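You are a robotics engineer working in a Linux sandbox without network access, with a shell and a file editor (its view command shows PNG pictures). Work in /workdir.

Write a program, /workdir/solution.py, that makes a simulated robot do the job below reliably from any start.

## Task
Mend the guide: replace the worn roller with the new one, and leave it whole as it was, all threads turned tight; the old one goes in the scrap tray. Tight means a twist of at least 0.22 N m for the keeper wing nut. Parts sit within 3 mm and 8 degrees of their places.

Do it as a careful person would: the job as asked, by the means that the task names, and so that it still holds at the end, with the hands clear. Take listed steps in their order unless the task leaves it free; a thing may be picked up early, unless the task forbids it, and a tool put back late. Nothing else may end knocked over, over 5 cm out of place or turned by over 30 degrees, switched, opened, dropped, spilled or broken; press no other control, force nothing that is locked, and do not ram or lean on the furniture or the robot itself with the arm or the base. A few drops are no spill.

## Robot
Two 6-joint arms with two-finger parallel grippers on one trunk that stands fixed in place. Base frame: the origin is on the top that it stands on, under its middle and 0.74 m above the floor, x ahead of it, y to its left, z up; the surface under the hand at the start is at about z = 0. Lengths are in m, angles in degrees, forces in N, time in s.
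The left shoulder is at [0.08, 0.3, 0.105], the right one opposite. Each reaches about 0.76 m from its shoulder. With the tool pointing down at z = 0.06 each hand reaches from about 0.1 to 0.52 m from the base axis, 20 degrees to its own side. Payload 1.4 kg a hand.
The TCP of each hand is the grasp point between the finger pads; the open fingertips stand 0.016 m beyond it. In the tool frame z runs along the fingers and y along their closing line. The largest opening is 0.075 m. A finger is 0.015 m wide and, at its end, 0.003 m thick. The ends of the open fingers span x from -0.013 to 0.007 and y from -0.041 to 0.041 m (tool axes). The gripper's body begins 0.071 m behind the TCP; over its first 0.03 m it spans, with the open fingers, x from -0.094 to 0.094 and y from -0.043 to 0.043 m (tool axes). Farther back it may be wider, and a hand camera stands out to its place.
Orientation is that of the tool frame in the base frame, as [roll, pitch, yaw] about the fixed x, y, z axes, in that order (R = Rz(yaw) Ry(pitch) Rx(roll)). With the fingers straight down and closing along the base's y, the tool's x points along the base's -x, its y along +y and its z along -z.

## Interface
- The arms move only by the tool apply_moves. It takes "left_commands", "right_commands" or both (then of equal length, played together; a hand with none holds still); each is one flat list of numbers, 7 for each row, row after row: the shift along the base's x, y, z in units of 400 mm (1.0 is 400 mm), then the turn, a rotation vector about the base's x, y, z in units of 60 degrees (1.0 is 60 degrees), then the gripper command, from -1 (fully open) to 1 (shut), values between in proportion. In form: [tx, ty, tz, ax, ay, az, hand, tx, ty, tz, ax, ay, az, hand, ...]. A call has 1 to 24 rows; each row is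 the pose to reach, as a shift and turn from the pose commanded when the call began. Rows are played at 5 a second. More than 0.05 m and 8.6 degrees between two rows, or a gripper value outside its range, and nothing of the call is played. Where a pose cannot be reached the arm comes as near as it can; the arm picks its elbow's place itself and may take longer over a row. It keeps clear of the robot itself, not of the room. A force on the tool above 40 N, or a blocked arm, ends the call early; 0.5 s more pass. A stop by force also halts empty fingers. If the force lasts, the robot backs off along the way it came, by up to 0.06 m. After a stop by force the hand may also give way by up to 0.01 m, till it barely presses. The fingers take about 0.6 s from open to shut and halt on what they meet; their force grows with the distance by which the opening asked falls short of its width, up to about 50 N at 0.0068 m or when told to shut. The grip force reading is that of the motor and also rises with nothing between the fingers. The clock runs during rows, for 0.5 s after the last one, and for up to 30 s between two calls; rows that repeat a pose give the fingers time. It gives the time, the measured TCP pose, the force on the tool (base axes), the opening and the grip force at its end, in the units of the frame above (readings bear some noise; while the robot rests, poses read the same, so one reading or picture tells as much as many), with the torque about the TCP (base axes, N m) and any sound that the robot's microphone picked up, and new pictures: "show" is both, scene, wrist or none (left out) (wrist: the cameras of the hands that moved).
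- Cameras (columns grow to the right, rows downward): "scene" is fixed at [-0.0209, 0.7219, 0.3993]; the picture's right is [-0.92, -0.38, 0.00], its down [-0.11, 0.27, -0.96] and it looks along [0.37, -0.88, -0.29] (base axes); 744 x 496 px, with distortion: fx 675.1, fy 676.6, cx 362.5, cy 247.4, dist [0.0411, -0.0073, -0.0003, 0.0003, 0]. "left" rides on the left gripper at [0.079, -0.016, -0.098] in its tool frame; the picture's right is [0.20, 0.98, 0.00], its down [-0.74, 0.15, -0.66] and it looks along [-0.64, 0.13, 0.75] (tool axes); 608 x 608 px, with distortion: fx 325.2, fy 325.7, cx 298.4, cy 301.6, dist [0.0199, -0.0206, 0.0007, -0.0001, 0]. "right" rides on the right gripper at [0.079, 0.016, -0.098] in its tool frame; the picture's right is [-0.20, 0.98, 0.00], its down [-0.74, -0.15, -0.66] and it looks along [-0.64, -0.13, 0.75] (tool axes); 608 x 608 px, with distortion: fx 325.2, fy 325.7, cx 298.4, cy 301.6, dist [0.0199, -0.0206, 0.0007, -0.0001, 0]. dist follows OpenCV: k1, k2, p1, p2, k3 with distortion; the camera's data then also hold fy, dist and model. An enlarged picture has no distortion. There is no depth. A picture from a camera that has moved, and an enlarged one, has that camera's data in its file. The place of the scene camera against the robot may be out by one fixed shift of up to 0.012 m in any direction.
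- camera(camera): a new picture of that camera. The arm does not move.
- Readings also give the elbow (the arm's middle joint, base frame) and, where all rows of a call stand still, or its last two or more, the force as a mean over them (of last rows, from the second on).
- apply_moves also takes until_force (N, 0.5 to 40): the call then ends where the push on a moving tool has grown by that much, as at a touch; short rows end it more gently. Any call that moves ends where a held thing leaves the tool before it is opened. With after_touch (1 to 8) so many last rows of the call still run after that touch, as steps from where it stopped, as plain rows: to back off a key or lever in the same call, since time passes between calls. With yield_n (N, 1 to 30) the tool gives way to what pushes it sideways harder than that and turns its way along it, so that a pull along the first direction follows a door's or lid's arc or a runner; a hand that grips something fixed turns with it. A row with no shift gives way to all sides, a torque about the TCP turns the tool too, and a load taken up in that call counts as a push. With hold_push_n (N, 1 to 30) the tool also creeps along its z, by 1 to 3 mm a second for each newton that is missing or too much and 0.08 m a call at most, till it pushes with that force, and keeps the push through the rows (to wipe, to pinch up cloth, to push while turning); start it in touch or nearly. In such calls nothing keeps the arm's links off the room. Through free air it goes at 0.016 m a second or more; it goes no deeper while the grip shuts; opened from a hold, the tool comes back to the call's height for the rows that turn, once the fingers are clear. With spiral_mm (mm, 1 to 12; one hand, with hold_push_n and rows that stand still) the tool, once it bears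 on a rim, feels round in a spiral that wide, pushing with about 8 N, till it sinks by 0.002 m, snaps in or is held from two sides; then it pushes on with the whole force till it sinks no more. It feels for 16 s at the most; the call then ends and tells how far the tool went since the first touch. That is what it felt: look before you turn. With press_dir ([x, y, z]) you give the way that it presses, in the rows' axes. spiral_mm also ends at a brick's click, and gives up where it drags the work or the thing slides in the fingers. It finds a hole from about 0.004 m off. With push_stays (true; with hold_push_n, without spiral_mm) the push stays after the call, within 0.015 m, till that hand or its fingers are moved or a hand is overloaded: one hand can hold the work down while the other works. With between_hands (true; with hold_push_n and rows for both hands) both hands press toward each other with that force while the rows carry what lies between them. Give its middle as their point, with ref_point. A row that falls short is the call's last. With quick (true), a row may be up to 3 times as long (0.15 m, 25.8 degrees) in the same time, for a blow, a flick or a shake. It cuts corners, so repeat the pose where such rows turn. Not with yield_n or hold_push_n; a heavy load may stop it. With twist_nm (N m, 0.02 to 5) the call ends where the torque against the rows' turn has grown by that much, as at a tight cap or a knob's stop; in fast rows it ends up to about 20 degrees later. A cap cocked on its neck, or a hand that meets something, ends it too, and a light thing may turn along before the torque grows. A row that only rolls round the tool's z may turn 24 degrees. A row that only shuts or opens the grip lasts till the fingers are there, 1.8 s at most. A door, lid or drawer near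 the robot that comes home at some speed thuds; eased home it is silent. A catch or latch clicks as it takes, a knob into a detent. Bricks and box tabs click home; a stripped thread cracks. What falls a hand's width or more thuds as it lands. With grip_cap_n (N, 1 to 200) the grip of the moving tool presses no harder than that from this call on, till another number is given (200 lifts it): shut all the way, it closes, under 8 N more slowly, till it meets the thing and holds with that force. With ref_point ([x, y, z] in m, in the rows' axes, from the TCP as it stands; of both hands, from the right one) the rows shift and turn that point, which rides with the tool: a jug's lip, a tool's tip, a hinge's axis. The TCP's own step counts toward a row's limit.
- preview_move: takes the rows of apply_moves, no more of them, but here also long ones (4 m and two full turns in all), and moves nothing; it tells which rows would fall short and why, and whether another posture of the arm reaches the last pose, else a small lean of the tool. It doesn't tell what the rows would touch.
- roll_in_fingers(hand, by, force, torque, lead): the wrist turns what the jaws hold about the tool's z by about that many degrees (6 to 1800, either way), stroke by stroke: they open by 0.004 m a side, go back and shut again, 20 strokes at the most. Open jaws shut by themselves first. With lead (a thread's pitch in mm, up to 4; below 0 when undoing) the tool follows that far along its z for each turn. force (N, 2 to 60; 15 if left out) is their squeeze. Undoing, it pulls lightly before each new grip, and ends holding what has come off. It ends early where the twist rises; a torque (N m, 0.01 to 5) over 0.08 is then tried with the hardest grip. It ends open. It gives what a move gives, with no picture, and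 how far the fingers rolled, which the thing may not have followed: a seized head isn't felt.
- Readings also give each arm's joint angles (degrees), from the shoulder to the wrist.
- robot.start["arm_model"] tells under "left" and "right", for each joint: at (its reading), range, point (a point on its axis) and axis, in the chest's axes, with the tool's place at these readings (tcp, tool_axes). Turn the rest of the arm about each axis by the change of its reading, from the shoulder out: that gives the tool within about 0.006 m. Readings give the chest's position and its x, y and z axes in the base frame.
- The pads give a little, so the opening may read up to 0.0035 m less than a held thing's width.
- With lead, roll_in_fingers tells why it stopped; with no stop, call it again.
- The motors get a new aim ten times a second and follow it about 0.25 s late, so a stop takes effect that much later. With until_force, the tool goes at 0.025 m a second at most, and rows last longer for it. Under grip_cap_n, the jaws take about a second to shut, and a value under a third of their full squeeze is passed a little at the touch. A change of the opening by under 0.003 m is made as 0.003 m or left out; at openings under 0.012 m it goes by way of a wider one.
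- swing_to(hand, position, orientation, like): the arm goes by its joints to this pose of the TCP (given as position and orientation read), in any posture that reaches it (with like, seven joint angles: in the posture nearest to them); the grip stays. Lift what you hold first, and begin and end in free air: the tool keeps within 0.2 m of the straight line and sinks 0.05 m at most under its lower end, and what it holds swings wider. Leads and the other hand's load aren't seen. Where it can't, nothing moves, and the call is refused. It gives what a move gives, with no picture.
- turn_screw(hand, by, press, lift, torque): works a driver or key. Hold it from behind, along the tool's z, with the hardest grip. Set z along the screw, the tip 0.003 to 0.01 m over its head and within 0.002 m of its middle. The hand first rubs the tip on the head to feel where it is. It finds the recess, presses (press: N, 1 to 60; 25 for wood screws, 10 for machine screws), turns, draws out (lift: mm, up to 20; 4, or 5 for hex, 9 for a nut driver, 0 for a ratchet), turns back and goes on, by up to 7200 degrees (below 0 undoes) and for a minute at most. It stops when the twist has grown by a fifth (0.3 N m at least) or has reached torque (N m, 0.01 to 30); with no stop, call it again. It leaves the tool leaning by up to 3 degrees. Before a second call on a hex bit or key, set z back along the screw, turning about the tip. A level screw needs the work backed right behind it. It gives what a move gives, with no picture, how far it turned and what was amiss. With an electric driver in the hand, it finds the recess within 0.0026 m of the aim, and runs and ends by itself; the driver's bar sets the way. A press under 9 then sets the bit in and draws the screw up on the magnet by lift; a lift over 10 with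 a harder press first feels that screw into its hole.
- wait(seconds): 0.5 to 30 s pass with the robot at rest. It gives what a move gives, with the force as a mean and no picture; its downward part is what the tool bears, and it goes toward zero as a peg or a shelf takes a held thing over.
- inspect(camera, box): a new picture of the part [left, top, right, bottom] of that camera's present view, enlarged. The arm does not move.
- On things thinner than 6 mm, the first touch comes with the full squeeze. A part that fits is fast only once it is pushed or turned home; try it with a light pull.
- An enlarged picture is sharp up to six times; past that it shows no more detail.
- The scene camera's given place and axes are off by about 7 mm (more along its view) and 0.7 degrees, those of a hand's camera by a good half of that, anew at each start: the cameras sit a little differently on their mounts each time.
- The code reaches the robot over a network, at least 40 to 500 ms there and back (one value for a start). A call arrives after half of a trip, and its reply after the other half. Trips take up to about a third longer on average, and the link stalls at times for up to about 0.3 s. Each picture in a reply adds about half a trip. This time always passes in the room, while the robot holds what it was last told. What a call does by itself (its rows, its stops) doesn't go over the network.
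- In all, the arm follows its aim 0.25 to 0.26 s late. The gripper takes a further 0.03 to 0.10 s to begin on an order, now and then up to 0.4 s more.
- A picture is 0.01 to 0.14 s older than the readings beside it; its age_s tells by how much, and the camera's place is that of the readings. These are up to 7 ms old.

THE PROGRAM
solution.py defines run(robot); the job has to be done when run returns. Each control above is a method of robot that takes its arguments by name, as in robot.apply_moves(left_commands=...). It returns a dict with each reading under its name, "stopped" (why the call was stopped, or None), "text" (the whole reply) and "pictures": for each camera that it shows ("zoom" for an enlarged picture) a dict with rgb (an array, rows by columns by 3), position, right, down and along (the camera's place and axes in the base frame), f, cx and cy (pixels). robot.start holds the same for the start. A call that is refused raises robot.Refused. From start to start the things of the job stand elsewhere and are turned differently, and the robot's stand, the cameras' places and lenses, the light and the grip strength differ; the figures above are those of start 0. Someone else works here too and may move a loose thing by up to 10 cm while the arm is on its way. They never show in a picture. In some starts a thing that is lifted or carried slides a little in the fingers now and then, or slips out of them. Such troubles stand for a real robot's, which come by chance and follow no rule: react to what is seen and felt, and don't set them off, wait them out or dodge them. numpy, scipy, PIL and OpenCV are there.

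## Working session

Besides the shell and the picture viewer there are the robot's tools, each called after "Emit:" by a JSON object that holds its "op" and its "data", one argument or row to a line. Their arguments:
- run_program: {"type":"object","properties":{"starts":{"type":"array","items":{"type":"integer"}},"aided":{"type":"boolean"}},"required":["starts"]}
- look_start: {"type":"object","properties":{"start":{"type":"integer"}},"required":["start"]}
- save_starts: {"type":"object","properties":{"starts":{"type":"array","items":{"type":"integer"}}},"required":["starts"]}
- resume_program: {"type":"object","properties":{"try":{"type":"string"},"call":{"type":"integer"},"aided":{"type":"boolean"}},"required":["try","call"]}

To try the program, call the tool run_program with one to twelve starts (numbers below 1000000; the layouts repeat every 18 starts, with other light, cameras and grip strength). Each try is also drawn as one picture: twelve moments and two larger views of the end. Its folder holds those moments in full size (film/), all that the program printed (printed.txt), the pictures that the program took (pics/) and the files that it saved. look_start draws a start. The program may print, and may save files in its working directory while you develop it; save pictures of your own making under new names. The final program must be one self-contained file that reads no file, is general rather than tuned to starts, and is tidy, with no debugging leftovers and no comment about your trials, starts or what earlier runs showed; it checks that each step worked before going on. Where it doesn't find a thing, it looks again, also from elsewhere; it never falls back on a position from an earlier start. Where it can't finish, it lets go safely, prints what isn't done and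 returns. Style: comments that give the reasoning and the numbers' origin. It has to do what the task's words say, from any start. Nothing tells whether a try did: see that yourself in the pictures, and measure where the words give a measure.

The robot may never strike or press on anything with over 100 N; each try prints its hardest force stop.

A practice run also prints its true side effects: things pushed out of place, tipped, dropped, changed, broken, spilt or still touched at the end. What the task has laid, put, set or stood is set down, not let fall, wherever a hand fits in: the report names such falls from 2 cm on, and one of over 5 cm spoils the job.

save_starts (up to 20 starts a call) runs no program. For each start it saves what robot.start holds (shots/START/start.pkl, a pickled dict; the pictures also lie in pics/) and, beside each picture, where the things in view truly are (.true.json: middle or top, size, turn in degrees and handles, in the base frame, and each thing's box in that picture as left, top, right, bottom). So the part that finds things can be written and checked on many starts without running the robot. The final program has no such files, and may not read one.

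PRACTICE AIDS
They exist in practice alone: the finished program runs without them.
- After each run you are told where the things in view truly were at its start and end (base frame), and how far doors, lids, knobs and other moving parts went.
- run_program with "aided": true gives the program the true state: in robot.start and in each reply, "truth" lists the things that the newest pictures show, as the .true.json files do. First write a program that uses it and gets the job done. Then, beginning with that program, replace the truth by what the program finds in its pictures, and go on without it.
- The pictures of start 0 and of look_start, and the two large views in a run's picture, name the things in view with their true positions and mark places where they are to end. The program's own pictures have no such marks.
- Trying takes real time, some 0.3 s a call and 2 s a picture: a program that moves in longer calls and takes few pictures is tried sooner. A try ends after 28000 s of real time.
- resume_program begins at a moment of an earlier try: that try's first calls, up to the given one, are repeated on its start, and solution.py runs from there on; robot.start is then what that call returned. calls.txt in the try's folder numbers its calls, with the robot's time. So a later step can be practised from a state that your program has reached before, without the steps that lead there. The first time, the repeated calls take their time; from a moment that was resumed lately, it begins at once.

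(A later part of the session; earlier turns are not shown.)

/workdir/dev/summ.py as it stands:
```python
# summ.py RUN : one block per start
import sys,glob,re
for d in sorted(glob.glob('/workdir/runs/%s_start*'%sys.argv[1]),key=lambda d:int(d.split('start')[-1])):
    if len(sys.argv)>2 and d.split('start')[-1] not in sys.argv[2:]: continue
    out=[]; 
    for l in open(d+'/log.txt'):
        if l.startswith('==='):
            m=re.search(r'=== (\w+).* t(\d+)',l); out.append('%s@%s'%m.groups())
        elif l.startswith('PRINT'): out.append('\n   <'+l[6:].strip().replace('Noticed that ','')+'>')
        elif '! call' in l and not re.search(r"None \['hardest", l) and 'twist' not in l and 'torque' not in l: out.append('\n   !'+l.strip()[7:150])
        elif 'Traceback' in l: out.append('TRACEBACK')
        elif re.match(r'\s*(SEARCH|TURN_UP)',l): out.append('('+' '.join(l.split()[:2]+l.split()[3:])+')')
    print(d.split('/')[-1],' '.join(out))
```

Emit:
{"op": "run_program", "data": {
  "starts": [18,19,20,21,26,27,28,29,30,31,32,35],
  "aided": true
}}

```text
start 18: the program ran to its end; ended at 3342 s after 1472 calls; force stops 0; side effects: none; picture: runs/018_start18/film.png
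truly, at the start (base frame, m): bronze washer middle [0.34, 0.119, 0.078], turned -90.0 degrees; bronze washer middle [0.34, 0.031, 0.078], turned -90.0 degrees; new roller middle [0.253, -0.154, 0.032], turned -54.0 degrees; new roller middle [0.34, 0.031, 0.052], turned -90.0 degrees; keeper plate middle [0.34, 0.075, 0.088], turned -90.0 degrees; spacer collar middle [0.34, 0.119, 0.096], turned -90.0 degrees; spacer collar middle [0.34, 0.031, 0.096], turned -90.0 degrees; keeper wing nut middle [0.34, 0.119, 0.111], turned -90.0 degrees; keeper wing nut middle [0.34, 0.031, 0.111], turned -90.0 degrees; worn roller middle [0.34, 0.119, 0.052], turned -90.0 degrees; guide scrap top [0.4, -0.16, 0.014], turned -90.0 degrees; scrap tray middle [0.4, -0.16, 0.024], turned -90.0 degrees; guide bracket middle [0.345, 0.075, 0.062], turned -90.0 degrees; gate guide kitting board middle [0.325, 0.075, 0.008], turned -90.0 degrees; guide leaflet middle [0.59, 0.075, 0.133], turned -90.0 degrees; green work t-shirt middle [0.293, 0.642, 0.044], its own corners (two of the hem, then the upper outer ends) [[0.387, 0.65, 0.003], [0.283, 0.624, 0.002], [0.374, 0.771, 0.012], [0.362, 0.583, 0.001]], the middle of its top edge [0.183, 0.674, 0.005], 12% lying open
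truly, at the end (base frame, m): bronze washer middle [0.339, 0.12, 0.078], turned -84.0 degrees; bronze washer middle [0.34, 0.033, 0.078], turned -90.0 degrees; new roller middle [0.339, 0.12, 0.052], turned -4.0 degrees; new roller middle [0.339, 0.033, 0.052], turned -90.0 degrees; keeper plate middle [0.339, 0.077, 0.088], turned -90.0 degrees; spacer collar middle [0.243, 0.071, 0.021], turned 14.0 degrees; spacer collar middle [0.34, 0.032, 0.096], turned -89.0 degrees; keeper wing nut middle [0.339, 0.121, 0.111], turned -36.0 degrees; keeper wing nut middle [0.339, 0.033, 0.111], turned 111.0 degrees; worn roller middle [0.398, -0.157, 0.036], turned -122.0 degrees; guide scrap top [0.399, -0.158, 0.014], turned -90.0 degrees; scrap tray middle [0.399, -0.158, 0.024], turned -90.0 degrees; guide bracket middle [0.344, 0.077, 0.062], turned -90.0 degrees; gate guide kitting board middle [0.324, 0.077, 0.008], turned -90.0 degrees; guide leaflet middle [0.59, 0.075, 0.133], turned -90.0 degrees; green work t-shirt middle [0.293, 0.642, 0.044], its own corners (two of the hem, then the upper outer ends) [[0.387, 0.65, 0.003], [0.283, 0.624, 0.002], [0.374, 0.771, 0.012], [0.362, 0.583, 0.001]], the middle of its top edge [0.183, 0.674, 0.005], 12% lying open
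Noticed that a wing nut does not come off.
Noticed that a wing nut does not come off.
Noticed that a wing nut does not come off.
Noticed that a wing nut does not come off.

start 19: the program ran to its end; ended at 1778 s after 702 calls; force stops 0; side effects: none; picture: runs/018_start19/film.png
truly, at the start (base frame, m): new roller middle [0.235, -0.2, 0.032], turned 125.0 degrees; new roller middle [0.39, -0.019, 0.052], turned -90.0 degrees; keeper plate middle [0.39, 0.025, 0.088], turned -90.0 degrees; spacer collar middle [0.39, 0.069, 0.096], turned -90.0 degrees; spacer collar middle [0.39, -0.019, 0.096], turned -90.0 degrees; keeper wing nut middle [0.39, 0.069, 0.111], turned -90.0 degrees; keeper wing nut middle [0.39, -0.019, 0.111], turned -90.0 degrees; worn roller middle [0.39, 0.069, 0.052], turned -90.0 degrees; guide scrap top [0.373, -0.201, 0.014], turned 6.0 degrees; scrap tray middle [0.373, -0.201, 0.024], turned 6.0 degrees; guide bracket middle [0.395, 0.025, 0.062], turned -90.0 degrees; gate guide kitting board middle [0.375, 0.025, 0.008], turned -90.0 degrees; green work t-shirt middle [0.343, 0.592, 0.044], its own corners (two of the hem, then the upper outer ends) [[0.437, 0.6, 0.003], [0.333, 0.574, 0.002], [0.424, 0.721, 0.012], [0.412, 0.533, 0.001]], the middle of its top edge [0.233, 0.624, 0.005], 12% lying open; guide leaflet middle [0.648, 0.039, 0.133], turned -89.0 degrees
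truly, at the end (base frame, m): bronze washer middle [0.39, 0.069, 0.078], turned -89.0 degrees; new roller middle [0.39, 0.069, 0.052], turned 145.0 degrees; new roller middle [0.389, -0.019, 0.052], turned -90.0 degrees; keeper plate middle [0.389, 0.025, 0.088], turned -91.0 degrees; spacer collar middle [0.39, 0.069, 0.096], turned -90.0 degrees; spacer collar middle [0.389, -0.019, 0.096], turned -90.0 degrees; keeper wing nut middle [0.39, 0.069, 0.111], turned -56.0 degrees; keeper wing nut middle [0.389, -0.019, 0.111], turned -64.0 degrees; worn roller middle [0.372, -0.199, 0.036], turned -120.0 degrees; guide scrap top [0.373, -0.201, 0.014], turned 6.0 degrees; scrap tray middle [0.373, -0.201, 0.024], turned 6.0 degrees; guide bracket middle [0.395, 0.025, 0.062], turned -90.0 degrees; green work t-shirt middle [0.343, 0.592, 0.044], its own corners (two of the hem, then the upper outer ends) [[0.437, 0.6, 0.003], [0.333, 0.574, 0.002], [0.424, 0.721, 0.012], [0.412, 0.533, 0.001]], the middle of its top edge [0.233, 0.624, 0.005], 12% lying open; gate guide kitting board middle [0.375, 0.025, 0.008], turned -90.0 degrees; guide leaflet middle [0.648, 0.039, 0.133], turned -89.0 degrees

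start 20: the program ran to its end; ended at 1912 s after 754 calls; force stops 0; side effects: none; picture: runs/018_start20/film.png
truly, at the start (base frame, m): bronze washer middle [0.34, 0.069, 0.026], turned -90.0 degrees; bronze washer middle [0.34, -0.019, 0.026], turned -90.0 degrees; bronze washer middle [0.34, 0.069, 0.078], turned -90.0 degrees; bronze washer middle [0.34, -0.019, 0.078], turned -90.0 degrees; new roller middle [0.34, -0.019, 0.052], turned -90.0 degrees; keeper plate middle [0.34, 0.025, 0.088], turned -90.0 degrees; spacer collar middle [0.34, 0.069, 0.096], turned -90.0 degrees; spacer collar middle [0.34, -0.019, 0.096], turned -90.0 degrees; keeper wing nut middle [0.34, 0.069, 0.111], turned -90.0 degrees; keeper wing nut middle [0.34, -0.019, 0.111], turned -90.0 degrees; worn roller middle [0.34, 0.069, 0.052], turned -90.0 degrees; guide scrap top [0.4, -0.21, 0.014], turned -90.0 degrees; scrap tray middle [0.4, -0.21, 0.024], turned -90.0 degrees; guide bracket middle [0.345, 0.025, 0.062], turned -90.0 degrees; gate guide kitting board middle [0.325, 0.025, 0.008], turned -90.0 degrees; guide leaflet middle [0.59, 0.025, 0.133], turned -90.0 degrees
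truly, at the end (base frame, m): bronze washer middle [0.34, 0.07, 0.026], turned -90.0 degrees; bronze washer middle [0.34, -0.019, 0.026], turned -90.0 degrees; bronze washer middle [0.34, 0.07, 0.078], turned -88.0 degrees; bronze washer middle [0.34, -0.019, 0.078], turned -90.0 degrees; new roller middle [0.34, 0.069, 0.052], turned 97.0 degrees; new roller middle [0.34, -0.019, 0.052], turned -90.0 degrees; keeper plate middle [0.339, 0.026, 0.088], turned -90.0 degrees; spacer collar middle [0.341, 0.069, 0.096], turned -97.0 degrees; spacer collar middle [0.34, -0.019, 0.096], turned -91.0 degrees; keeper wing nut middle [0.34, 0.069, 0.111], turned -58.0 degrees; keeper wing nut middle [0.34, -0.019, 0.111], turned -71.0 degrees; worn roller middle [0.4, -0.208, 0.036], turned -127.0 degrees; guide scrap top [0.4, -0.21, 0.014], turned -90.0 degrees; scrap tray middle [0.4, -0.21, 0.024], turned -90.0 degrees; guide bracket middle [0.345, 0.025, 0.062], turned -90.0 degrees; gate guide kitting board middle [0.325, 0.025, 0.008], turned -90.0 degrees

start 21: the program ran to its end; ended at 1553 s after 630 calls; force stops 0; side effects: none; picture: runs/018_start21/film.png
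truly, at the start (base frame, m): bronze washer middle [0.39, 0.081, 0.026], turned -90.0 degrees; bronze washer middle [0.39, 0.169, 0.078], turned -90.0 degrees; bronze washer middle [0.39, 0.081, 0.078], turned -90.0 degrees; new roller middle [0.199, -0.087, 0.028], turned -127.0 degrees; new roller middle [0.39, 0.081, 0.052], turned -90.0 degrees; keeper plate middle [0.39, 0.125, 0.088], turned -90.0 degrees; spacer collar middle [0.39, 0.169, 0.096], turned -90.0 degrees; spacer collar middle [0.39, 0.081, 0.096], turned -90.0 degrees; keeper wing nut middle [0.39, 0.169, 0.111], turned -90.0 degrees; keeper wing nut middle [0.39, 0.081, 0.111], turned -90.0 degrees; worn roller middle [0.39, 0.169, 0.052], turned -90.0 degrees; guide scrap top [0.45, -0.11, 0.014], turned -90.0 degrees; guide bracket middle [0.395, 0.125, 0.062], turned -90.0 degrees; gate guide kitting board middle [0.375, 0.125, 0.008], turned -90.0 degrees; scrap tray middle [0.45, -0.11, 0.024], turned -90.0 degrees; guide leaflet middle [0.64, 0.125, 0.133], turned -90.0 degrees
truly, at the end (base frame, m): bronze washer middle [0.39, 0.169, 0.026], turned -90.0 degrees; bronze washer middle [0.39, 0.081, 0.026], turned -90.0 degrees; bronze washer middle [0.391, 0.169, 0.078], turned -91.0 degrees; bronze washer middle [0.39, 0.081, 0.078], turned -90.0 degrees; new roller middle [0.39, 0.169, 0.052], turned -82.0 degrees; new roller middle [0.39, 0.081, 0.052], turned -90.0 degrees; keeper plate middle [0.39, 0.125, 0.088], turned -91.0 degrees; spacer collar middle [0.391, 0.169, 0.096], turned -90.0 degrees; spacer collar middle [0.391, 0.081, 0.096], turned -90.0 degrees; keeper wing nut middle [0.39, 0.169, 0.111], turned -43.0 degrees; keeper wing nut middle [0.39, 0.081, 0.111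], turned -54.0 degrees; worn roller middle [0.45, -0.111, 0.036], turned -157.0 degrees; guide scrap top [0.45, -0.11, 0.014], turned -90.0 degrees; guide bracket middle [0.395, 0.125, 0.062], turned -90.0 degrees; gate guide kitting board middle [0.375, 0.125, 0.008], turned -90.0 degrees; scrap tray middle [0.45, -0.11, 0.024], turned -90.0 degrees

start 26: the program ran to its end; ended at 1518 s after 647 calls; force stops 0; side effects: none; picture: runs/018_start26/film.png
truly, at the start (base frame, m): bronze washer middle [0.39, 0.169, 0.026], turned -90.0 degrees; bronze washer middle [0.39, 0.081, 0.026], turned -90.0 degrees; bronze washer middle [0.39, 0.169, 0.078], turned -90.0 degrees; bronze washer middle [0.39, 0.081, 0.078], turned -90.0 degrees; new roller middle [0.234, -0.095, 0.032], turned 123.0 degrees; new roller middle [0.39, 0.081, 0.052], turned -90.0 degrees; keeper plate middle [0.39, 0.125, 0.088], turned -90.0 degrees; spacer collar middle [0.39, 0.169, 0.096], turned -90.0 degrees; spacer collar middle [0.39, 0.081, 0.096], turned -90.0 degrees; keeper wing nut middle [0.39, 0.169, 0.111], turned -90.0 degrees; keeper wing nut middle [0.39, 0.081, 0.111], turned -90.0 degrees; worn roller middle [0.39, 0.169, 0.052], turned -90.0 degrees; guide scrap top [0.45, -0.11, 0.014], turned -90.0 degrees; guide bracket middle [0.395, 0.125, 0.062], turned -90.0 degrees; gate guide kitting board middle [0.375, 0.125, 0.008], turned -90.0 degrees; scrap tray middle [0.45, -0.11, 0.024], turned -90.0 degrees
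truly, at the end (base frame, m): bronze washer middle [0.39, 0.169, 0.026], turned -90.0 degrees; bronze washer middle [0.39, 0.081, 0.026], turned -90.0 degrees; bronze washer middle [0.39, 0.169, 0.078], turned -72.0 degrees; bronze washer middle [0.39, 0.081, 0.078], turned -90.0 degrees; new roller middle [0.39, 0.169, 0.052], turned 167.0 degrees; new roller middle [0.39, 0.081, 0.052], turned -90.0 degrees; keeper plate middle [0.389, 0.124, 0.088], turned -90.0 degrees; spacer collar middle [0.391, 0.169, 0.096], turned -90.0 degrees; spacer collar middle [0.39, 0.081, 0.096], turned -91.0 degrees; keeper wing nut middle [0.39, 0.169, 0.111], turned -46.0 degrees; keeper wing nut middle [0.39, 0.081, 0.111], turned -52.0 degrees; worn roller middle [0.45, -0.11, 0.036], turned -159.0 degrees; guide scrap top [0.45, -0.11, 0.014], turned -90.0 degrees; guide bracket middle [0.395, 0.125, 0.062], turned -90.0 degrees; gate guide kitting board middle [0.375, 0.125, 0.008], turned -90.0 degrees; scrap tray middle [0.45, -0.11, 0.024], turned -90.0 degrees
Noticed that the worn roller slipped out of the fingers.

start 27: the program ran to its end; ended at 1487 s after 629 calls; force stops 0; side effects: none; picture: runs/018_start27/film.png
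truly, at the start (base frame, m): new roller middle [0.219, -0.147, 0.032], turned 142.0 degrees; new roller middle [0.34, -0.019, 0.052], turned -90.0 degrees; keeper plate middle [0.34, 0.025, 0.088], turned -90.0 degrees; spacer collar middle [0.34, 0.069, 0.096], turned -90.0 degrees; spacer collar middle [0.34, -0.019, 0.096], turned -90.0 degrees; keeper wing nut middle [0.34, 0.069, 0.111], turned -90.0 degrees; keeper wing nut middle [0.34, -0.019, 0.111], turned -90.0 degrees; worn roller middle [0.34, 0.069, 0.052], turned -90.0 degrees; guide scrap top [0.4, -0.21, 0.014], turned -90.0 degrees; scrap tray middle [0.4, -0.21, 0.024], turned -90.0 degrees; guide bracket middle [0.345, 0.025, 0.062], turned -90.0 degrees; gate guide kitting board middle [0.325, 0.025, 0.008], turned -90.0 degrees; green work t-shirt middle [0.293, 0.592, 0.044], its own corners (two of the hem, then the upper outer ends) [[0.387, 0.6, 0.003], [0.283, 0.574, 0.002], [0.374, 0.721, 0.012], [0.362, 0.533, 0.001]], the middle of its top edge [0.183, 0.624, 0.005], 12% lying open; guide leaflet middle [0.59, 0.025, 0.133], turned -90.0 degrees
truly, at the end (base frame, m): bronze washer middle [0.34, 0.069, 0.078], turned -88.0 degrees; new roller middle [0.34, 0.069, 0.052], turned 174.0 degrees; new roller middle [0.34, -0.019, 0.052], turned -90.0 degrees; keeper plate middle [0.341, 0.025, 0.088], turned -90.0 degrees; spacer collar middle [0.341, 0.069, 0.096], turned -90.0 degrees; spacer collar middle [0.341, -0.019, 0.096], turned -90.0 degrees; keeper wing nut middle [0.34, 0.069, 0.111], turned -61.0 degrees; keeper wing nut middle [0.34, -0.019, 0.111], turned -70.0 degrees; worn roller middle [0.401, -0.208, 0.036], turned -128.0 degrees; guide scrap top [0.4, -0.21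, 0.014], turned -90.0 degrees; scrap tray middle [0.4, -0.21, 0.024], turned -90.0 degrees; guide bracket middle [0.345, 0.025, 0.062], turned -90.0 degrees; gate guide kitting board middle [0.325, 0.025, 0.008], turned -90.0 degrees; green work t-shirt middle [0.293, 0.592, 0.044], its own corners (two of the hem, then the upper outer ends) [[0.387, 0.6, 0.003], [0.283, 0.574, 0.002], [0.374, 0.721, 0.012], [0.362, 0.533, 0.001]], the middle of its top edge [0.183, 0.624, 0.005], 12% lying open; guide leaflet middle [0.59, 0.025, 0.133], turned -90.0 degrees

start 28: the program ran to its end; ended at 1443 s after 660 calls; force stops 0; side effects: none; picture: runs/018_start28/film.png
truly, at the start (base frame, m): bronze washer middle [0.39, 0.169, 0.026], turned -90.0 degrees; bronze washer middle [0.39, 0.081, 0.026], turned -90.0 degrees; bronze washer middle [0.39, 0.169, 0.078], turned -90.0 degrees; bronze washer middle [0.39, 0.081, 0.078], turned -90.0 degrees; new roller middle [0.267, -0.129, 0.032], turned -97.0 degrees; new roller middle [0.39, 0.081, 0.052], turned -90.0 degrees; keeper plate middle [0.39, 0.125, 0.088], turned -90.0 degrees; spacer collar middle [0.39, 0.169, 0.096], turned -90.0 degrees; spacer collar middle [0.39, 0.081, 0.096], turned -90.0 degrees; keeper wing nut middle [0.39, 0.169, 0.111], turned -90.0 degrees; keeper wing nut middle [0.39, 0.081, 0.111], turned -90.0 degrees; worn roller middle [0.39, 0.169, 0.052], turned -90.0 degrees; guide scrap top [0.45, -0.11, 0.014], turned -90.0 degrees; guide bracket middle [0.395, 0.125, 0.062], turned -90.0 degrees; gate guide kitting board middle [0.375, 0.125, 0.008], turned -90.0 degrees; scrap tray middle [0.45, -0.11, 0.024], turned -90.0 degrees
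truly, at the end (base frame, m): bronze washer middle [0.39, 0.169, 0.026], turned -90.0 degrees; bronze washer middle [0.39, 0.081, 0.026], turned -90.0 degrees; bronze washer middle [0.39, 0.169, 0.078], turned -91.0 degrees; bronze washer middle [0.39, 0.081, 0.078], turned -90.0 degrees; new roller middle [0.39, 0.169, 0.052], turned -54.0 degrees; new roller middle [0.39, 0.081, 0.052], turned -90.0 degrees; keeper plate middle [0.389, 0.125, 0.088], turned -90.0 degrees; spacer collar middle [0.39, 0.169, 0.096], turned -90.0 degrees; spacer collar middle [0.39, 0.081, 0.096], turned -90.0 degrees; keeper wing nut middle [0.39, 0.169, 0.111], turned -42.0 degrees; keeper wing nut middle [0.39, 0.081, 0.111], turned -59.0 degrees; worn roller middle [0.45, -0.11, 0.036], turned -158.0 degrees; guide scrap top [0.45, -0.11, 0.014], turned -90.0 degrees; guide bracket middle [0.395, 0.125, 0.062], turned -90.0 degrees; gate guide kitting board middle [0.375, 0.125, 0.008], turned -90.0 degrees; scrap tray middle [0.45, -0.11, 0.024], turned -90.0 degrees

start 29: the program ran to its end; ended at 1680 s after 700 calls; force stops 0; side effects: none; picture: runs/018_start29/film.png
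truly, at the start (base frame, m): new roller middle [0.24, -0.05, 0.032], turned -141.0 degrees; new roller middle [0.39, 0.031, 0.052], turned -90.0 degrees; keeper plate middle [0.39, 0.075, 0.088], turned -90.0 degrees; spacer collar middle [0.39, 0.119, 0.096], turned -90.0 degrees; spacer collar middle [0.39, 0.031, 0.096], turned -90.0 degrees; keeper wing nut middle [0.39, 0.119, 0.111], turned -90.0 degrees; keeper wing nut middle [0.39, 0.031, 0.111], turned -90.0 degrees; worn roller middle [0.39, 0.119, 0.052], turned -90.0 degrees; guide scrap top [0.45, -0.16, 0.014], turned -90.0 degrees; scrap tray middle [0.45, -0.16, 0.024], turned -90.0 degrees; guide bracket middle [0.395, 0.075, 0.062], turned -90.0 degrees; gate guide kitting board middle [0.375, 0.075, 0.008], turned -90.0 degrees; green work t-shirt middle [0.343, 0.642, 0.044], its own corners (two of the hem, then the upper outer ends) [[0.437, 0.65, 0.003], [0.333, 0.624, 0.002], [0.424, 0.771, 0.012], [0.412, 0.583, 0.001]], the middle of its top edge [0.233, 0.674, 0.005], 12% lying open; guide leaflet middle [0.644, 0.003, 0.133], turned -91.0 degrees
truly, at the end (base frame, m): bronze washer middle [0.39, 0.12, 0.078], turned -91.0 degrees; bronze washer middle [0.389, 0.031, 0.078], turned -90.0 degrees; new roller middle [0.39, 0.119, 0.052], turned -107.0 degrees; new roller middle [0.389, 0.031, 0.052], turned -90.0 degrees; keeper plate middle [0.389, 0.076, 0.088], turned -90.0 degrees; spacer collar middle [0.389, 0.12, 0.096], turned -80.0 degrees; spacer collar middle [0.39, 0.031, 0.096], turned -90.0 degrees; keeper wing nut middle [0.39, 0.119, 0.111], turned -47.0 degrees; keeper wing nut middle [0.389, 0.031, 0.111], turned -57.0 degrees; worn roller middle [0.45, -0.16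, 0.036], turned -154.0 degrees; guide scrap top [0.45, -0.16, 0.014], turned -90.0 degrees; scrap tray middle [0.45, -0.16, 0.024], turned -90.0 degrees; guide bracket middle [0.394, 0.075, 0.062], turned -90.0 degrees; gate guide kitting board middle [0.375, 0.075, 0.008], turned -90.0 degrees; green work t-shirt middle [0.343, 0.642, 0.044], its own corners (two of the hem, then the upper outer ends) [[0.437, 0.65, 0.003], [0.333, 0.624, 0.002], [0.424, 0.771, 0.012], [0.412, 0.583, 0.001]], the middle of its top edge [0.233, 0.674, 0.005], 12% lying open; guide leaflet middle [0.644, 0.003, 0.133], turned -91.0 degrees

start 30: the program ran to its end; ended at 1726 s after 678 calls; force stops 0; side effects: none; picture: runs/018_start30/film.png
truly, at the start (base frame, m): new roller middle [0.273, -0.064, 0.032], turned 50.0 degrees; new roller middle [0.39, 0.031, 0.052], turned -90.0 degrees; keeper plate middle [0.39, 0.075, 0.088], turned -90.0 degrees; spacer collar middle [0.39, 0.119, 0.096], turned -90.0 degrees; spacer collar middle [0.39, 0.031, 0.096], turned -90.0 degrees; keeper wing nut middle [0.39, 0.119, 0.111], turned -90.0 degrees; keeper wing nut middle [0.39, 0.031, 0.111], turned -90.0 degrees; worn roller middle [0.39, 0.119, 0.052], turned -90.0 degrees; guide scrap top [0.45, -0.16, 0.014], turned -90.0 degrees; scrap tray middle [0.45, -0.16, 0.024], turned -90.0 degrees; guide bracket middle [0.395, 0.075, 0.062], turned -90.0 degrees; gate guide kitting board middle [0.375, 0.075, 0.008], turned -90.0 degrees; guide leaflet middle [0.64, 0.075, 0.133], turned -90.0 degrees; green work t-shirt middle [0.343, 0.642, 0.044], its own corners (two of the hem, then the upper outer ends) [[0.437, 0.65, 0.003], [0.333, 0.624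, 0.002], [0.424, 0.771, 0.012], [0.412, 0.583, 0.001]], the middle of its top edge [0.233, 0.674, 0.005], 12% lying open
truly, at the end (base frame, m): bronze washer middle [0.39, 0.119, 0.078], turned -90.0 degrees; bronze washer middle [0.39, 0.031, 0.078], turned -90.0 degrees; new roller middle [0.39, 0.119, 0.052], turned 78.0 degrees; new roller middle [0.39, 0.031, 0.052], turned -90.0 degrees; keeper plate middle [0.389, 0.075, 0.088], turned -90.0 degrees; spacer collar middle [0.389, 0.12, 0.096], turned -90.0 degrees; spacer collar middle [0.389, 0.031, 0.096], turned -90.0 degrees; keeper wing nut middle [0.39, 0.119, 0.111], turned -46.0 degrees; keeper wing nut middle [0.39, 0.031, 0.111], turned -57.0 degrees; worn roller middle [0.45, -0.16, 0.036], turned -154.0 degrees; guide scrap top [0.45, -0.16, 0.014], turned -90.0 degrees; scrap tray middle [0.45, -0.16, 0.024], turned -90.0 degrees; guide bracket middle [0.395, 0.075, 0.062], turned -90.0 degrees; gate guide kitting board middle [0.375, 0.075, 0.008], turned -90.0 degrees; green work t-shirt middle [0.343, 0.642, 0.044], its own corners (two of the hem, then the upper outer ends) [[0.437, 0.65, 0.003], [0.333, 0.624, 0.002], [0.424, 0.771, 0.012], [0.412, 0.583, 0.001]], the middle of its top edge [0.233, 0.674, 0.005], 12% lying open; guide leaflet middle [0.64, 0.075, 0.133], turned -90.0 degrees

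start 31: the program ran to its end; ended at 1484 s after 626 calls; force stops 0; side effects: guide bracket was pushed out of place; guide bracket is still touched; picture: runs/018_start31/film.png
truly, at the start (base frame, m): bronze washer middle [0.39, 0.219, 0.026], turned -90.0 degrees; bronze washer middle [0.39, 0.131, 0.026], turned -90.0 degrees; bronze washer middle [0.39, 0.219, 0.078], turned -90.0 degrees; bronze washer middle [0.39, 0.131, 0.078], turned -90.0 degrees; new roller middle [0.26, -0.01, 0.032], turned -99.0 degrees; new roller middle [0.39, 0.131, 0.052], turned -90.0 degrees; keeper plate middle [0.39, 0.175, 0.088], turned -90.0 degrees; spacer collar middle [0.39, 0.219, 0.096], turned -90.0 degrees; spacer collar middle [0.39, 0.131, 0.096], turned -90.0 degrees; keeper wing nut middle [0.39, 0.219, 0.111], turned -90.0 degrees; keeper wing nut middle [0.39, 0.131, 0.111], turned -90.0 degrees; worn roller middle [0.39, 0.219, 0.052], turned -90.0 degrees; guide scrap top [0.45, -0.06, 0.014], turned -90.0 degrees; guide bracket middle [0.395, 0.175, 0.062], turned -90.0 degrees; gate guide kitting board middle [0.375, 0.175, 0.008], turned -90.0 degrees; scrap tray middle [0.45, -0.06, 0.024], turned -90.0 degrees
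truly, at the end (base frame, m): bronze washer middle [0.312, 0.314, 0.073], turned -75.0 degrees; bronze washer middle [0.334, 0.229, 0.067], turned -75.0 degrees; bronze washer middle [0.317, 0.312, 0.125], turned -75.0 degrees; bronze washer middle [0.339, 0.227, 0.118], turned -75.0 degrees; new roller middle [0.257, -0.004, 0.032], turned -99.0 degrees; new roller middle [0.337, 0.228, 0.093], turned -75.0 degrees; keeper plate middle [0.33, 0.268, 0.131], turned -76.0 degrees; spacer collar middle [0.311, 0.345, 0.014], turned -81.0 degrees; spacer collar middle [0.298, 0.27, 0.014], turned -98.0 degrees; keeper wing nut middle [0.372, 0.379, 0.021], turned 14.0 degrees; keeper wing nut middle [0.323, 0.437, 0.021], turned 27.0 degrees; worn roller middle [0.315, 0.313, 0.099], turned -75.0 degrees; guide scrap top [0.448, -0.053, 0.014], turned -90.0 degrees; guide bracket middle [0.331, 0.271, 0.105], turned -75.0 degrees; gate guide kitting board middle [0.371, 0.181, 0.008], turned -90.0 degrees; scrap tray middle [0.448, -0.053, 0.024], turned -90.0 degrees
Noticed that the keeper plate slipped out of the fingers.
Noticed that the washer cannot be got hold of.
Noticed that the washer is nowhere to be seen.
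Noticed that the washer is nowhere to be seen.
Noticed that the fingers missed the worn roller.
Noticed that the fingers missed the worn roller.
Noticed that the fingers missed the worn roller.
Noticed that the fingers missed the worn roller.
Noticed that the fingers missed the worn roller.
Noticed that the fingers missed the worn roller.
Not done 7 put the worn roller in the scrap tray

start 32: the program ran to its end; ended at 1482 s after 685 calls; force stops 0; side effects: none; picture: runs/018_start32/film.png
truly, at the start (base frame, m): bronze washer middle [0.34, 0.119, 0.026], turned -90.0 degrees; bronze washer middle [0.34, 0.031, 0.026], turned -90.0 degrees; bronze washer middle [0.34, 0.119, 0.078], turned -90.0 degrees; bronze washer middle [0.34, 0.031, 0.078], turned -90.0 degrees; new roller middle [0.202, -0.101, 0.032], turned -17.0 degrees; new roller middle [0.34, 0.031, 0.052], turned -90.0 degrees; keeper plate middle [0.34, 0.075, 0.088], turned -90.0 degrees; spacer collar middle [0.34, 0.119, 0.096], turned -90.0 degrees; spacer collar middle [0.34, 0.031, 0.096], turned -90.0 degrees; keeper wing nut middle [0.34, 0.119, 0.111], turned -90.0 degrees; keeper wing nut middle [0.34, 0.031, 0.111], turned -90.0 degrees; worn roller middle [0.34, 0.119, 0.052], turned -90.0 degrees; guide scrap top [0.4, -0.16, 0.014], turned -90.0 degrees; scrap tray middle [0.4, -0.16, 0.024], turned -90.0 degrees; guide bracket middle [0.345, 0.075, 0.062], turned -90.0 degrees; gate guide kitting board middle [0.325, 0.075, 0.008], turned -90.0 degrees
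truly, at the end (base frame, m): bronze washer middle [0.34, 0.119, 0.026], turned -90.0 degrees; bronze washer middle [0.34, 0.031, 0.026], turned -90.0 degrees; bronze washer middle [0.34, 0.119, 0.078], turned -76.0 degrees; bronze washer middle [0.34, 0.031, 0.078], turned -90.0 degrees; new roller middle [0.34, 0.119, 0.052], turned 20.0 degrees; new roller middle [0.34, 0.031, 0.052], turned -90.0 degrees; keeper plate middle [0.34, 0.075, 0.088], turned -91.0 degrees; spacer collar middle [0.341, 0.119, 0.096], turned -89.0 degrees; spacer collar middle [0.34, 0.031, 0.096], turned -90.0 degrees; keeper wing nut middle [0.34, 0.119, 0.111], turned -53.0 degrees; keeper wing nut middle [0.34, 0.031, 0.111], turned -61.0 degrees; worn roller middle [0.4, -0.16, 0.036], turned -123.0 degrees; guide scrap top [0.4, -0.16, 0.014], turned -90.0 degrees; scrap tray middle [0.4, -0.16, 0.024], turned -90.0 degrees; guide bracket middle [0.345, 0.075, 0.062], turned -90.0 degrees; gate guide kitting board middle [0.325, 0.075, 0.008], turned -90.0 degrees

start 35: the program ran to its end; ended at 1847 s after 618 calls; force stops 0; side effects: none; picture: runs/018_start35/film.png
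truly, at the start (base frame, m): bronze washer middle [0.39, 0.119, 0.026], turned -90.0 degrees; bronze washer middle [0.39, 0.031, 0.026], turned -90.0 degrees; bronze washer middle [0.39, 0.119, 0.078], turned -90.0 degrees; bronze washer middle [0.39, 0.031, 0.078], turned -90.0 degrees; new roller middle [0.203, -0.113, 0.029], turned -63.0 degrees; new roller middle [0.39, 0.031, 0.052], turned -90.0 degrees; keeper plate middle [0.39, 0.075, 0.088], turned -90.0 degrees; spacer collar middle [0.39, 0.119, 0.096], turned -90.0 degrees; spacer collar middle [0.39, 0.031, 0.096], turned -90.0 degrees; keeper wing nut middle [0.39, 0.119, 0.111], turned -90.0 degrees; keeper wing nut middle [0.39, 0.031, 0.111], turned -90.0 degrees; worn roller middle [0.39, 0.119, 0.052], turned -90.0 degrees; guide scrap top [0.45, -0.16, 0.014], turned -90.0 degrees; scrap tray middle [0.45, -0.16, 0.024], turned -90.0 degrees; guide bracket middle [0.395, 0.075, 0.062], turned -90.0 degrees; gate guide kitting board middle [0.375, 0.075, 0.008], turned -90.0 degrees
truly, at the end (base frame, m): bronze washer middle [0.39, 0.119, 0.026], turned -90.0 degrees; bronze washer middle [0.39, 0.031, 0.026], turned -90.0 degrees; bronze washer middle [0.289, 0.164, 0.014], turned -92.0 degrees; bronze washer middle [0.39, 0.031, 0.078], turned -90.0 degrees; new roller middle [0.285, 0.09, 0.033], turned -48.0 degrees; new roller middle [0.39, 0.031, 0.052], turned -90.0 degrees; keeper plate middle [0.329, 0.384, 0.014], turned 18.0 degrees; spacer collar middle [0.392, 0.343, 0.014], turned -83.0 degrees; spacer collar middle [0.304, 0.239, 0.014], turned -100.0 degrees; keeper wing nut middle [0.379, 0.269, 0.021], turned -5.0 degrees; keeper wing nut middle [0.317, 0.309, 0.021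], turned 2.0 degrees; worn roller middle [0.451, -0.161, 0.036], turned -156.0 degrees; guide scrap top [0.45, -0.16, 0.014], turned -90.0 degrees; scrap tray middle [0.45, -0.16, 0.024], turned -90.0 degrees; guide bracket middle [0.395, 0.075, 0.062], turned -90.0 degrees; gate guide kitting board middle [0.375, 0.075, 0.008], turned -90.0 degrees
Noticed that the new roller does not go on.
Noticed that the new roller does not go on.
Noticed that the new roller does not go on.
Noticed that the new roller does not go on.
Noticed that the new roller does not go on.
Noticed that the new roller does not go on.
Not done 8 put on the new roller
```

```bash
cd /workdir; python3 dev/summ.py 018 | cut -c1-420; grep -c leant runs/018_start*/log.txt
```

```text
018_start18 0@0 1@32 2@226 
   !161 stopped in row 7 (left hand): the held thing left the tool; the commanded pose is now the measured one ['stopped in row 7 (left hand): the  
   !166 stopped in row 10 (left hand): the held thing left the tool; the commanded pose is now the measured one ['stopped in row 10 (left hand): th 
   !174 stopped in row 9 (left hand): the held thing left the tool; the commanded pose is now the measured one ['stopped in row 9 (left hand): the  
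   !187 stopped in row 9 (left hand): the held thing left the tool; the commanded pose is now the measured one ['stopped in row 9 (left hand): the  
   !197 stopped in row 9 (left hand): the held thing left the tool; the commanded pose is now the measured one ['stopped in row 9 (left hand): the  
   !203 stopped in row 9 (left hand): the held thing left the tool; the commanded pose is now the measured one ['stopped in row 9 (left hand): the  
   !210 stopped in row 9 (left hand): the held thing left the tool; the commanded pose is now the measured one ['stopped in row 9 (left hand): the  
   !217 stopped in row 9 (left hand): the held thing left the tool; the commanded pose is now the measured one ['stopped in row 9 (left hand): the  
   !223 stopped in row 9 (left hand): the held thing left the tool; the commanded pose is now the measured one ['stopped in row 9 (left hand): the  
   !229 stopped in row 9 (left hand): the held thing left the tool; the commanded pose is now the measured one ['stopped in row 9 (left hand): the  
   !235 stopped in row 9 (left hand): the held thing left the tool; the commanded pose is now the measured one ['stopped in row 9 (left hand): the  
   !242 stopped in row 9 (left hand): the held thing left the tool; the commanded pose is now the measured one ['stopped in row 9 (left hand): the  
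   !250 stopped in row 9 (left hand): the held thing left the tool; the commanded pose is now the measured one ['stopped in row 9 (left hand): the  
   <a wing nut does not come off.> 
   !263 stopped in row 9 (left hand): the held thing left the tool; the commanded pose is now the measured one ['stopped in row 9 (left hand): the  
   !269 stopped in row 9 (left hand): the held thing left the tool; the commanded pose is now the measured one ['stopped in row 9 (left hand): the  
   !275 stopped in row 9 (left hand): the held thing left the tool; the commanded pose is now the measured one ['stopped in row 9 (left hand): the  
   !283 stopped in row 9 (left hand): the held thing left the tool; the commanded pose is now the measured one ['stopped in row 9 (left hand): the  
   !289 stopped in row 9 (left hand): the held thing left the tool; the commanded pose is now the measured one ['stopped in row 9 (left hand): the  
   !296 stopped in row 9 (left hand): the held thing left the tool; the commanded pose is now the measured one ['stopped in row 9 (left hand): the  
   !303 stopped in row 9 (left hand): the held thing left the tool; the commanded pose is now the measured one ['stopped in row 9 (left hand): the  
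   !309 stopped in row 9 (left hand): the held thing left the tool; the commanded pose is now the measured one ['stopped in row 9 (left hand): the  
   !316 stopped in row 9 (left hand): the held thing left the tool; the commanded pose is now the measured one ['stopped in row 9 (left hand): the  
   !323 stopped in row 9 (left hand): the held thing left the tool; the commanded pose is now the measured one ['stopped in row 9 (left hand): the  
   !330 stopped in row 9 (left hand): the held thing left the tool; the commanded pose is now the measured one ['stopped in row 9 (left hand): the  
   !336 stopped in row 9 (left hand): the held thing left the tool; the commanded pose is now the measured one ['stopped in row 9 (left hand): the  
   !342 stopped in row 9 (left hand): the held thing left the tool; the commanded pose is now the measured one ['stopped in row 9 (left hand): the  
   !348 stopped in row 9 (left hand): the held thing left the tool; the commanded pose is now the measured one ['stopped in row 9 (left hand): the  
   !354 stopped in row 9 (left hand): the held thing left the tool; the commanded pose is now the measured one ['stopped in row 9 (left hand): the  
   !360 stopped in row 9 (left hand): the held thing left the tool; the commanded pose is now the measured one ['stopped in row 9 (left hand): the  
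   !366 stopped in row 9 (left hand): the held thing left the tool; the commanded pose is now the measured one ['stopped in row 9 (left hand): the  
   !374 stopped in row 9 (left hand): the held thing left the tool; the commanded pose is now the measured one ['stopped in row 9 (left hand): the  
   !380 stopped in row 9 (left hand): the held thing left the tool; the commanded pose is now the measured one ['stopped in row 9 (left hand): the  
   !389 stopped in row 9 (left hand): the held thing left the tool; the commanded pose is now the measured one ['stopped in row 9 (left hand): the  
   !395 stopped in row 9 (left hand): the held thing left the tool; the commanded pose is now the measured one ['stopped in row 9 (left hand): the  
   !401 stopped in row 9 (left hand): the held thing left the tool; the commanded pose is now the measured one ['stopped in row 9 (left hand): the  
   !408 stopped in row 9 (left hand): the held thing left the tool; the commanded pose is now the measured one ['stopped in row 9 (left hand): the  
   !414 stopped in row 9 (left hand): the held thing left the tool; the commanded pose is now the measured one ['stopped in row 9 (left hand): the  
   !421 stopped in row 9 (left hand): the held thing left the tool; the commanded pose is now the measured one ['stopped in row 9 (left hand): the  
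   !428 stopped in row 9 (left hand): the held thing left the tool; the commanded pose is now the measured one ['stopped in row 9 (left hand): the  
   <a wing nut does not come off.> 
   !442 stopped in row 9 (left hand): the held thing left the tool; the commanded pose is now the measured one ['stopped in row 9 (left hand): the  
   !448 stopped in row 9 (left hand): the held thing left the tool; the commanded pose is now the measured one ['stopped in row 9 (left hand): the  
   !455 stopped in row 9 (left hand): the held thing left the tool; the commanded pose is now the measured one ['stopped in row 9 (left hand): the  
   !462 stopped in row 9 (left hand): the held thing left the tool; the commanded pose is now the measured one ['stopped in row 9 (left hand): the  
   !468 stopped in row 9 (left hand): the held thing left the tool; the commanded pose is now the measured one ['stopped in row 9 (left hand): the  
   !474 stopped in row 9 (left hand): the held thing left the tool; the commanded pose is now the measured one ['stopped in row 9 (left hand): the  
   !480 stopped in row 9 (left hand): the held thing left the tool; the commanded pose is now the measured one ['stopped in row 9 (left hand): the  
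   !486 stopped in row 9 (left hand): the held thing left the tool; the commanded pose is now the measured one ['stopped in row 9 (left hand): the  
   !492 stopped in row 9 (left hand): the held thing left the tool; the commanded pose is now the measured one ['stopped in row 9 (left hand): the  
   !498 stopped in row 9 (left hand): the held thing left the tool; the commanded pose is now the measured one ['stopped in row 9 (left hand): the  
   !504 stopped in row 9 (left hand): the held thing left the tool; the commanded pose is now the measured one ['stopped in row 9 (left hand): the  
   !512 stopped in row 9 (left hand): the held thing left the tool; the commanded pose is now the measured one ['stopped in row 9 (left hand): the  
   !519 stopped in row 9 (left hand): the held thing left the tool; the commanded pose is now the measured one ['stopped in row 9 (left hand): the  
   !525 stopped in row 9 (left hand): the held thing left the tool; the commanded pose is now the measured one ['stopped in row 9 (left hand): the  
   !531 stopped in row 9 (left hand): the held thing left the tool; the commanded pose is now the measured one ['stopped in row 9 (left hand): the  
   !537 stopped in row 9 (left hand): the held thing left the tool; the commanded pose is now the measured one ['stopped in row 9 (left hand): the  
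   !545 stopped in row 9 (left hand): the held thing left the tool; the commanded pose is now the measured one ['stopped in row 9 (left hand): the  
   !551 stopped in row 9 (left hand): the held thing left the tool; the commanded pose is now the measured one ['stopped in row 9 (left hand): the  
   !558 stopped in row 9 (left hand): the held thing left the tool; the commanded pose is now the measured one ['stopped in row 9 (left hand): the  
   !565 stopped in row 9 (left hand): the held thing left the tool; the commanded pose is now the measured one ['stopped in row 9 (left hand): the  
   !571 stopped in row 9 (left hand): the held thing left the tool; the commanded pose is now the measured one ['stopped in row 9 (left hand): the  
   !577 stopped in row 9 (left hand): the held thing left the tool; the commanded pose is now the measured one ['stopped in row 9 (left hand): the  
   !584 stopped in row 9 (left hand): the held thing left the tool; the commanded pose is now the measured one ['stopped in row 9 (left hand): the  
   !590 stopped in row 9 (left hand): the held thing left the tool; the commanded pose is now the measured one ['stopped in row 9 (left hand): the  
   !597 stopped in row 9 (left hand): the held thing left the tool; the commanded pose is now the measured one ['stopped in row 9 (left hand): the  
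   !604 stopped in row 9 (left hand): the held thing left the tool; the commanded pose is now the measured one ['stopped in row 9 (left hand): the  
   <a wing nut does not come off.> 
   !618 stopped in row 9 (left hand): the held thing left the tool; the commanded pose is now the measured one ['stopped in row 9 (left hand): the  
   !625 stopped in row 9 (left hand): the held thing left the tool; the commanded pose is now the measured one ['stopped in row 9 (left hand): the  
   !631 stopped in row 9 (left hand): the held thing left the tool; the commanded pose is now the measured one ['stopped in row 9 (left hand): the  
   !637 stopped in row 9 (left hand): the held thing left the tool; the commanded pose is now the measured one ['stopped in row 9 (left hand): the  
   !643 stopped in row 9 (left hand): the held thing left the tool; the commanded pose is now the measured one ['stopped in row 9 (left hand): the  
   !650 stopped in row 9 (left hand): the held thing left the tool; the commanded pose is now the measured one ['stopped in row 9 (left hand): the  
   !656 stopped in row 9 (left hand): the held thing left the tool; the commanded pose is now the measured one ['stopped in row 9 (left hand): the  
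   !662 stopped in row 9 (left hand): the held thing left the tool; the commanded pose is now the measured one ['stopped in row 9 (left hand): the  
   !669 stopped in row 9 (left hand): the held thing left the tool; the commanded pose is now the measured one ['stopped in row 9 (left hand): the  
   !675 stopped in row 9 (left hand): the held thing left the tool; the commanded pose is now the measured one ['stopped in row 9 (left hand): the  
   !688 stopped in row 9 (left hand): the held thing left the tool; the commanded pose is now the measured one ['stopped in row 9 (left hand): the  
   !697 stopped in row 9 (left hand): the held thing left the tool; the commanded pose is now the measured one ['stopped in row 9 (left hand): the  
   !703 stopped in row 9 (left hand): the held thing left the tool; the commanded pose is now the measured one ['stopped in row 9 (left hand): the  
   !709 stopped in row 9 (left hand): the held thing left the tool; the commanded pose is now the measured one ['stopped in row 9 (left hand): the  
   !722 stopped in row 9 (left hand): the held thing left the tool; the commanded pose is now the measured one ['stopped in row 9 (left hand): the  
   !732 stopped in row 9 (left hand): the held thing left the tool; the commanded pose is now the measured one ['stopped in row 9 (left hand): the  
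   !739 stopped in row 9 (left hand): the held thing left the tool; the commanded pose is now the measured one ['stopped in row 9 (left hand): the  
   !748 stopped in row 9 (left hand): the held thing left the tool; the commanded pose is now the measured one ['stopped in row 9 (left hand): the  
   !756 stopped in row 9 (left hand): the held thing left the tool; the commanded pose is now the measured one ['stopped in row 9 (left hand): the  
   !762 stopped in row 9 (left hand): the held thing left the tool; the commanded pose is now the measured one ['stopped in row 9 (left hand): the  
   !768 stopped in row 9 (left hand): the held thing left the tool; the commanded pose is now the measured one ['stopped in row 9 (left hand): the  
   !774 stopped in row 9 (left hand): the held thing left the tool; the commanded pose is now the measured one ['stopped in row 9 (left hand): the  
   !780 stopped in row 9 (left hand): the held thing left the tool; the commanded pose is now the measured one ['stopped in row 9 (left hand): the  
   !793 stopped in row 9 (left hand): the held thing left the tool; the commanded pose is now the measured one ['stopped in row 9 (left hand): the  
   !799 stopped in row 9 (left hand): the held thing left the tool; the commanded pose is now the measured one ['stopped in row 9 (left hand): the  
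   !807 stopped in row 9 (left hand): the held thing left the tool; the commanded pose is now the measured one ['stopped in row 9 (left hand): the  
   <a wing nut does not come off.> 
   !820 stopped in row 9 (left hand): the held thing left the tool; the commanded pose is now the measured one ['stopped in row 9 (left hand): the  
   !829 stopped in row 9 (left hand): the held thing left the tool; the commanded pose is now the measured one ['stopped in row 9 (left hand): the  
   !835 stopped in row 9 (left hand): the held thing left the tool; the commanded pose is now the measured one ['stopped in row 9 (left hand): the  
   !841 stopped in row 9 (left hand): the held thing left the tool; the commanded pose is now the measured one ['stopped in row 9 (left hand): the  
   !847 stopped in row 9 (left hand): the held thing left the tool; the commanded pose is now the measured one ['stopped in row 9 (left hand): the  
   !853 stopped in row 9 (left hand): the held thing left the tool; the commanded pose is now the measured one ['stopped in row 9 (left hand): the  
   !861 stopped in row 9 (left hand): the held thing left the tool; the commanded pose is now the measured one ['stopped in row 9 (left hand): the  
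   !867 stopped in row 9 (left hand): the held thing left the tool; the commanded pose is now the measured one ['stopped in row 9 (left hand): the  
   !874 stopped in row 9 (left hand): the held thing left the tool; the commanded pose is now the measured one ['stopped in row 9 (left hand): the  
   !882 stopped in row 9 (left hand): the held thing left the tool; the commanded pose is now the measured one ['stopped in row 9 (left hand): the  
   !889 stopped in row 9 (left hand): the held thing left the tool; the commanded pose is now the measured one ['stopped in row 9 (left hand): the  
   !895 stopped in row 9 (left hand): the held thing left the tool; the commanded pose is now the measured one ['stopped in row 9 (left hand): the  
   !901 stopped in row 9 (left hand): the held thing left the tool; the commanded pose is now the measured one ['stopped in row 9 (left hand): the  
   !907 stopped in row 9 (left hand): the held thing left the tool; the commanded pose is now the measured one ['stopped in row 9 (left hand): the  
   !913 stopped in row 9 (left hand): the held thing left the tool; the commanded pose is now the measured one ['stopped in row 9 (left hand): the  
   !919 stopped in row 9 (left hand): the held thing left the tool; the commanded pose is now the measured one ['stopped in row 9 (left hand): the  
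   !926 stopped in row 9 (left hand): the held thing left the tool; the commanded pose is now the measured one ['stopped in row 9 (left hand): the  
   !932 stopped in row 9 (left hand): the held thing left the tool; the commanded pose is now the measured one ['stopped in row 9 (left hand): the  
   !938 stopped in row 9 (left hand): the held thing left the tool; the commanded pose is now the measured one ['stopped in row 9 (left hand): the  
   !951 stopped in row 9 (left hand): the held thing left the tool; the commanded pose is now the measured one ['stopped in row 9 (left hand): the  3@2289 4@2323 5@2357 6@2400 7@2438 (SEARCH #1038 scrap tray) (SEARCH #1052 new roller) 8@2548 9@2618 10@2689 11@2740 12@2801 13@2837 14@3088 15@3325 16@3337 17@3337 end@3342
018_start19 0@0 1@35 2@235 3@570 4@607 5@645 6@689 7@727 (SEARCH #269 scrap tray) (SEARCH #282 new roller) 8@838 9@930 10@974 11@1038 12@1107 13@1163 14@1479 15@1758 16@1774 17@1774 end@1778
018_start20 0@0 1@35 2@243 3@564 4@602 5@637 6@687 7@740 (SEARCH #273 scrap tray) (SEARCH #286 new roller) 8@850 9@944 10@997 11@1151 12@1210 13@1254 14@1596 15@1892 16@1908 17@1908 end@1912
018_start21 0@0 1@35 2@239 3@448 4@485 5@521 6@566 7@614 (SEARCH #232 scrap tray) (SEARCH #246 new roller) 8@767 9@824 10@871 11@929 12@991 13@1036 14@1282 15@1534 16@1549 17@1549 end@1553
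018_start26 0@0 1@32 2@223 3@418 4@453 5@485 6@529 7@572 (SEARCH #235 scrap tray) (SEARCH #249 new roller) 
   !282 stopped in row 5 (right hand): the held thing left the tool; the commanded pose is now the measured one ['stopped in row 5 (right hand): th 
   <the worn roller slipped out of the fingers.> (SEARCH #284 worn roller) 8@750 9@835 (SEARCH #337 washer) 10@898 11@956 12@1013 13@1058 14@1286 15@1499 16@1513 17@1513 end@1518
018_start27 0@0 1@33 2@228 3@444 4@478 5@516 6@556 7@596 (SEARCH #242 scrap tray) (SEARCH #255 new roller) 8@692 9@761 10@818 11@878 12@938 13@986 (SEARCH #400 wing nut) 14@1241 15@1469 16@1483 17@1483 end@1487
018_start28 0@0 1@31 2@215 3@406 4@439 5@473 6@518 7@566 (SEARCH #239 scrap tray) (SEARCH #253 new roller) 8@701 9@783 10@819 11@873 12@926 13@966 14@1210 15@1426 16@1439 17@1439 end@1443
018_start29 0@0 1@34 2@231 3@460 4@492 5@529 6@572 7@613 (SEARCH #243 scrap tray) (SEARCH #257 new roller) 8@768 9@910 10@962 11@1024 12@1094 13@1142 14@1415 15@1662 16@1675 17@1675 end@1680
018_start30 0@0 1@35 2@256 3@501 4@542 5@581 6@627 7@667 (SEARCH #248 scrap tray) (SEARCH #262 new roller) 8@821 (SEARCH #308 new roller) 9@920 10@974 11@1039 12@1092 13@1142 14@1440 15@1706 16@1721 17@1721 end@1726
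018_start31 0@0 1@32 2@217 3@405 4@438 5@472 
   !206 stopped in row 7 (left hand): the held thing left the tool; the commanded pose is now the measured one ['stopped in row 7 (left hand): the  
   <the keeper plate slipped out of the fingers.> (SEARCH #208 keeper plate) 6@518 (SEARCH #221 washer) (SEARCH #229 washer) (SEARCH #242 washer) (SEARCH #253 washer) (SEARCH #273 washer) (SEARCH #299 washer) (SEARCH #317 washer) (SEARCH #333 washer) (SEARCH #343 washer) 
   <the washer cannot be got hold of.> (SEARCH #363 washer) 
   <the washer is nowhere to be seen.> (SEARCH #454 washer) 
   <the washer is nowhere to be seen.> (SEARCH #529 washer) 7@1309 (SEARCH #556 scrap tray) (SEARCH #563 new roller) 
   <the fingers missed the worn roller.> 
   <the fingers missed the worn roller.> 
   <the fingers missed the worn roller.> 
   <the fingers missed the worn roller.> 
   <the fingers missed the worn roller.> 
   <the fingers missed the worn roller.> 
   <Not done 7 put the worn roller in the scrap tray>
018_start32 0@0 1@32 2@224 3@427 4@459 5@493 6@533 7@573 (SEARCH #243 scrap tray) (SEARCH #257 new roller) 8@671 9@725 (SEARCH #308 washer) 10@793 11@852 12@911 13@957 14@1227 15@1464 16@1478 17@1478 end@1482
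018_start35 0@0 1@37 2@261 3@525 4@565 5@606 6@663 7@707 (SEARCH #248 scrap tray) (SEARCH #262 new roller) 8@877 
   <the new roller does not go on.> 
   <the new roller does not go on.> 
   <the new roller does not go on.> 
   <the new roller does not go on.> 
   <the new roller does not go on.> 
   <the new roller does not go on.> 
   <Not done 8 put on the new roller>
runs/018_start18/log.txt:0
runs/018_start19/log.txt:0
runs/018_start20/log.txt:0
runs/018_start21/log.txt:0
runs/018_start26/log.txt:0
runs/018_start27/log.txt:0
runs/018_start28/log.txt:0
runs/018_start29/log.txt:0
runs/018_start30/log.txt:0
runs/018_start31/log.txt:0
runs/018_start32/log.txt:0
runs/018_start35/log.txt:0
```

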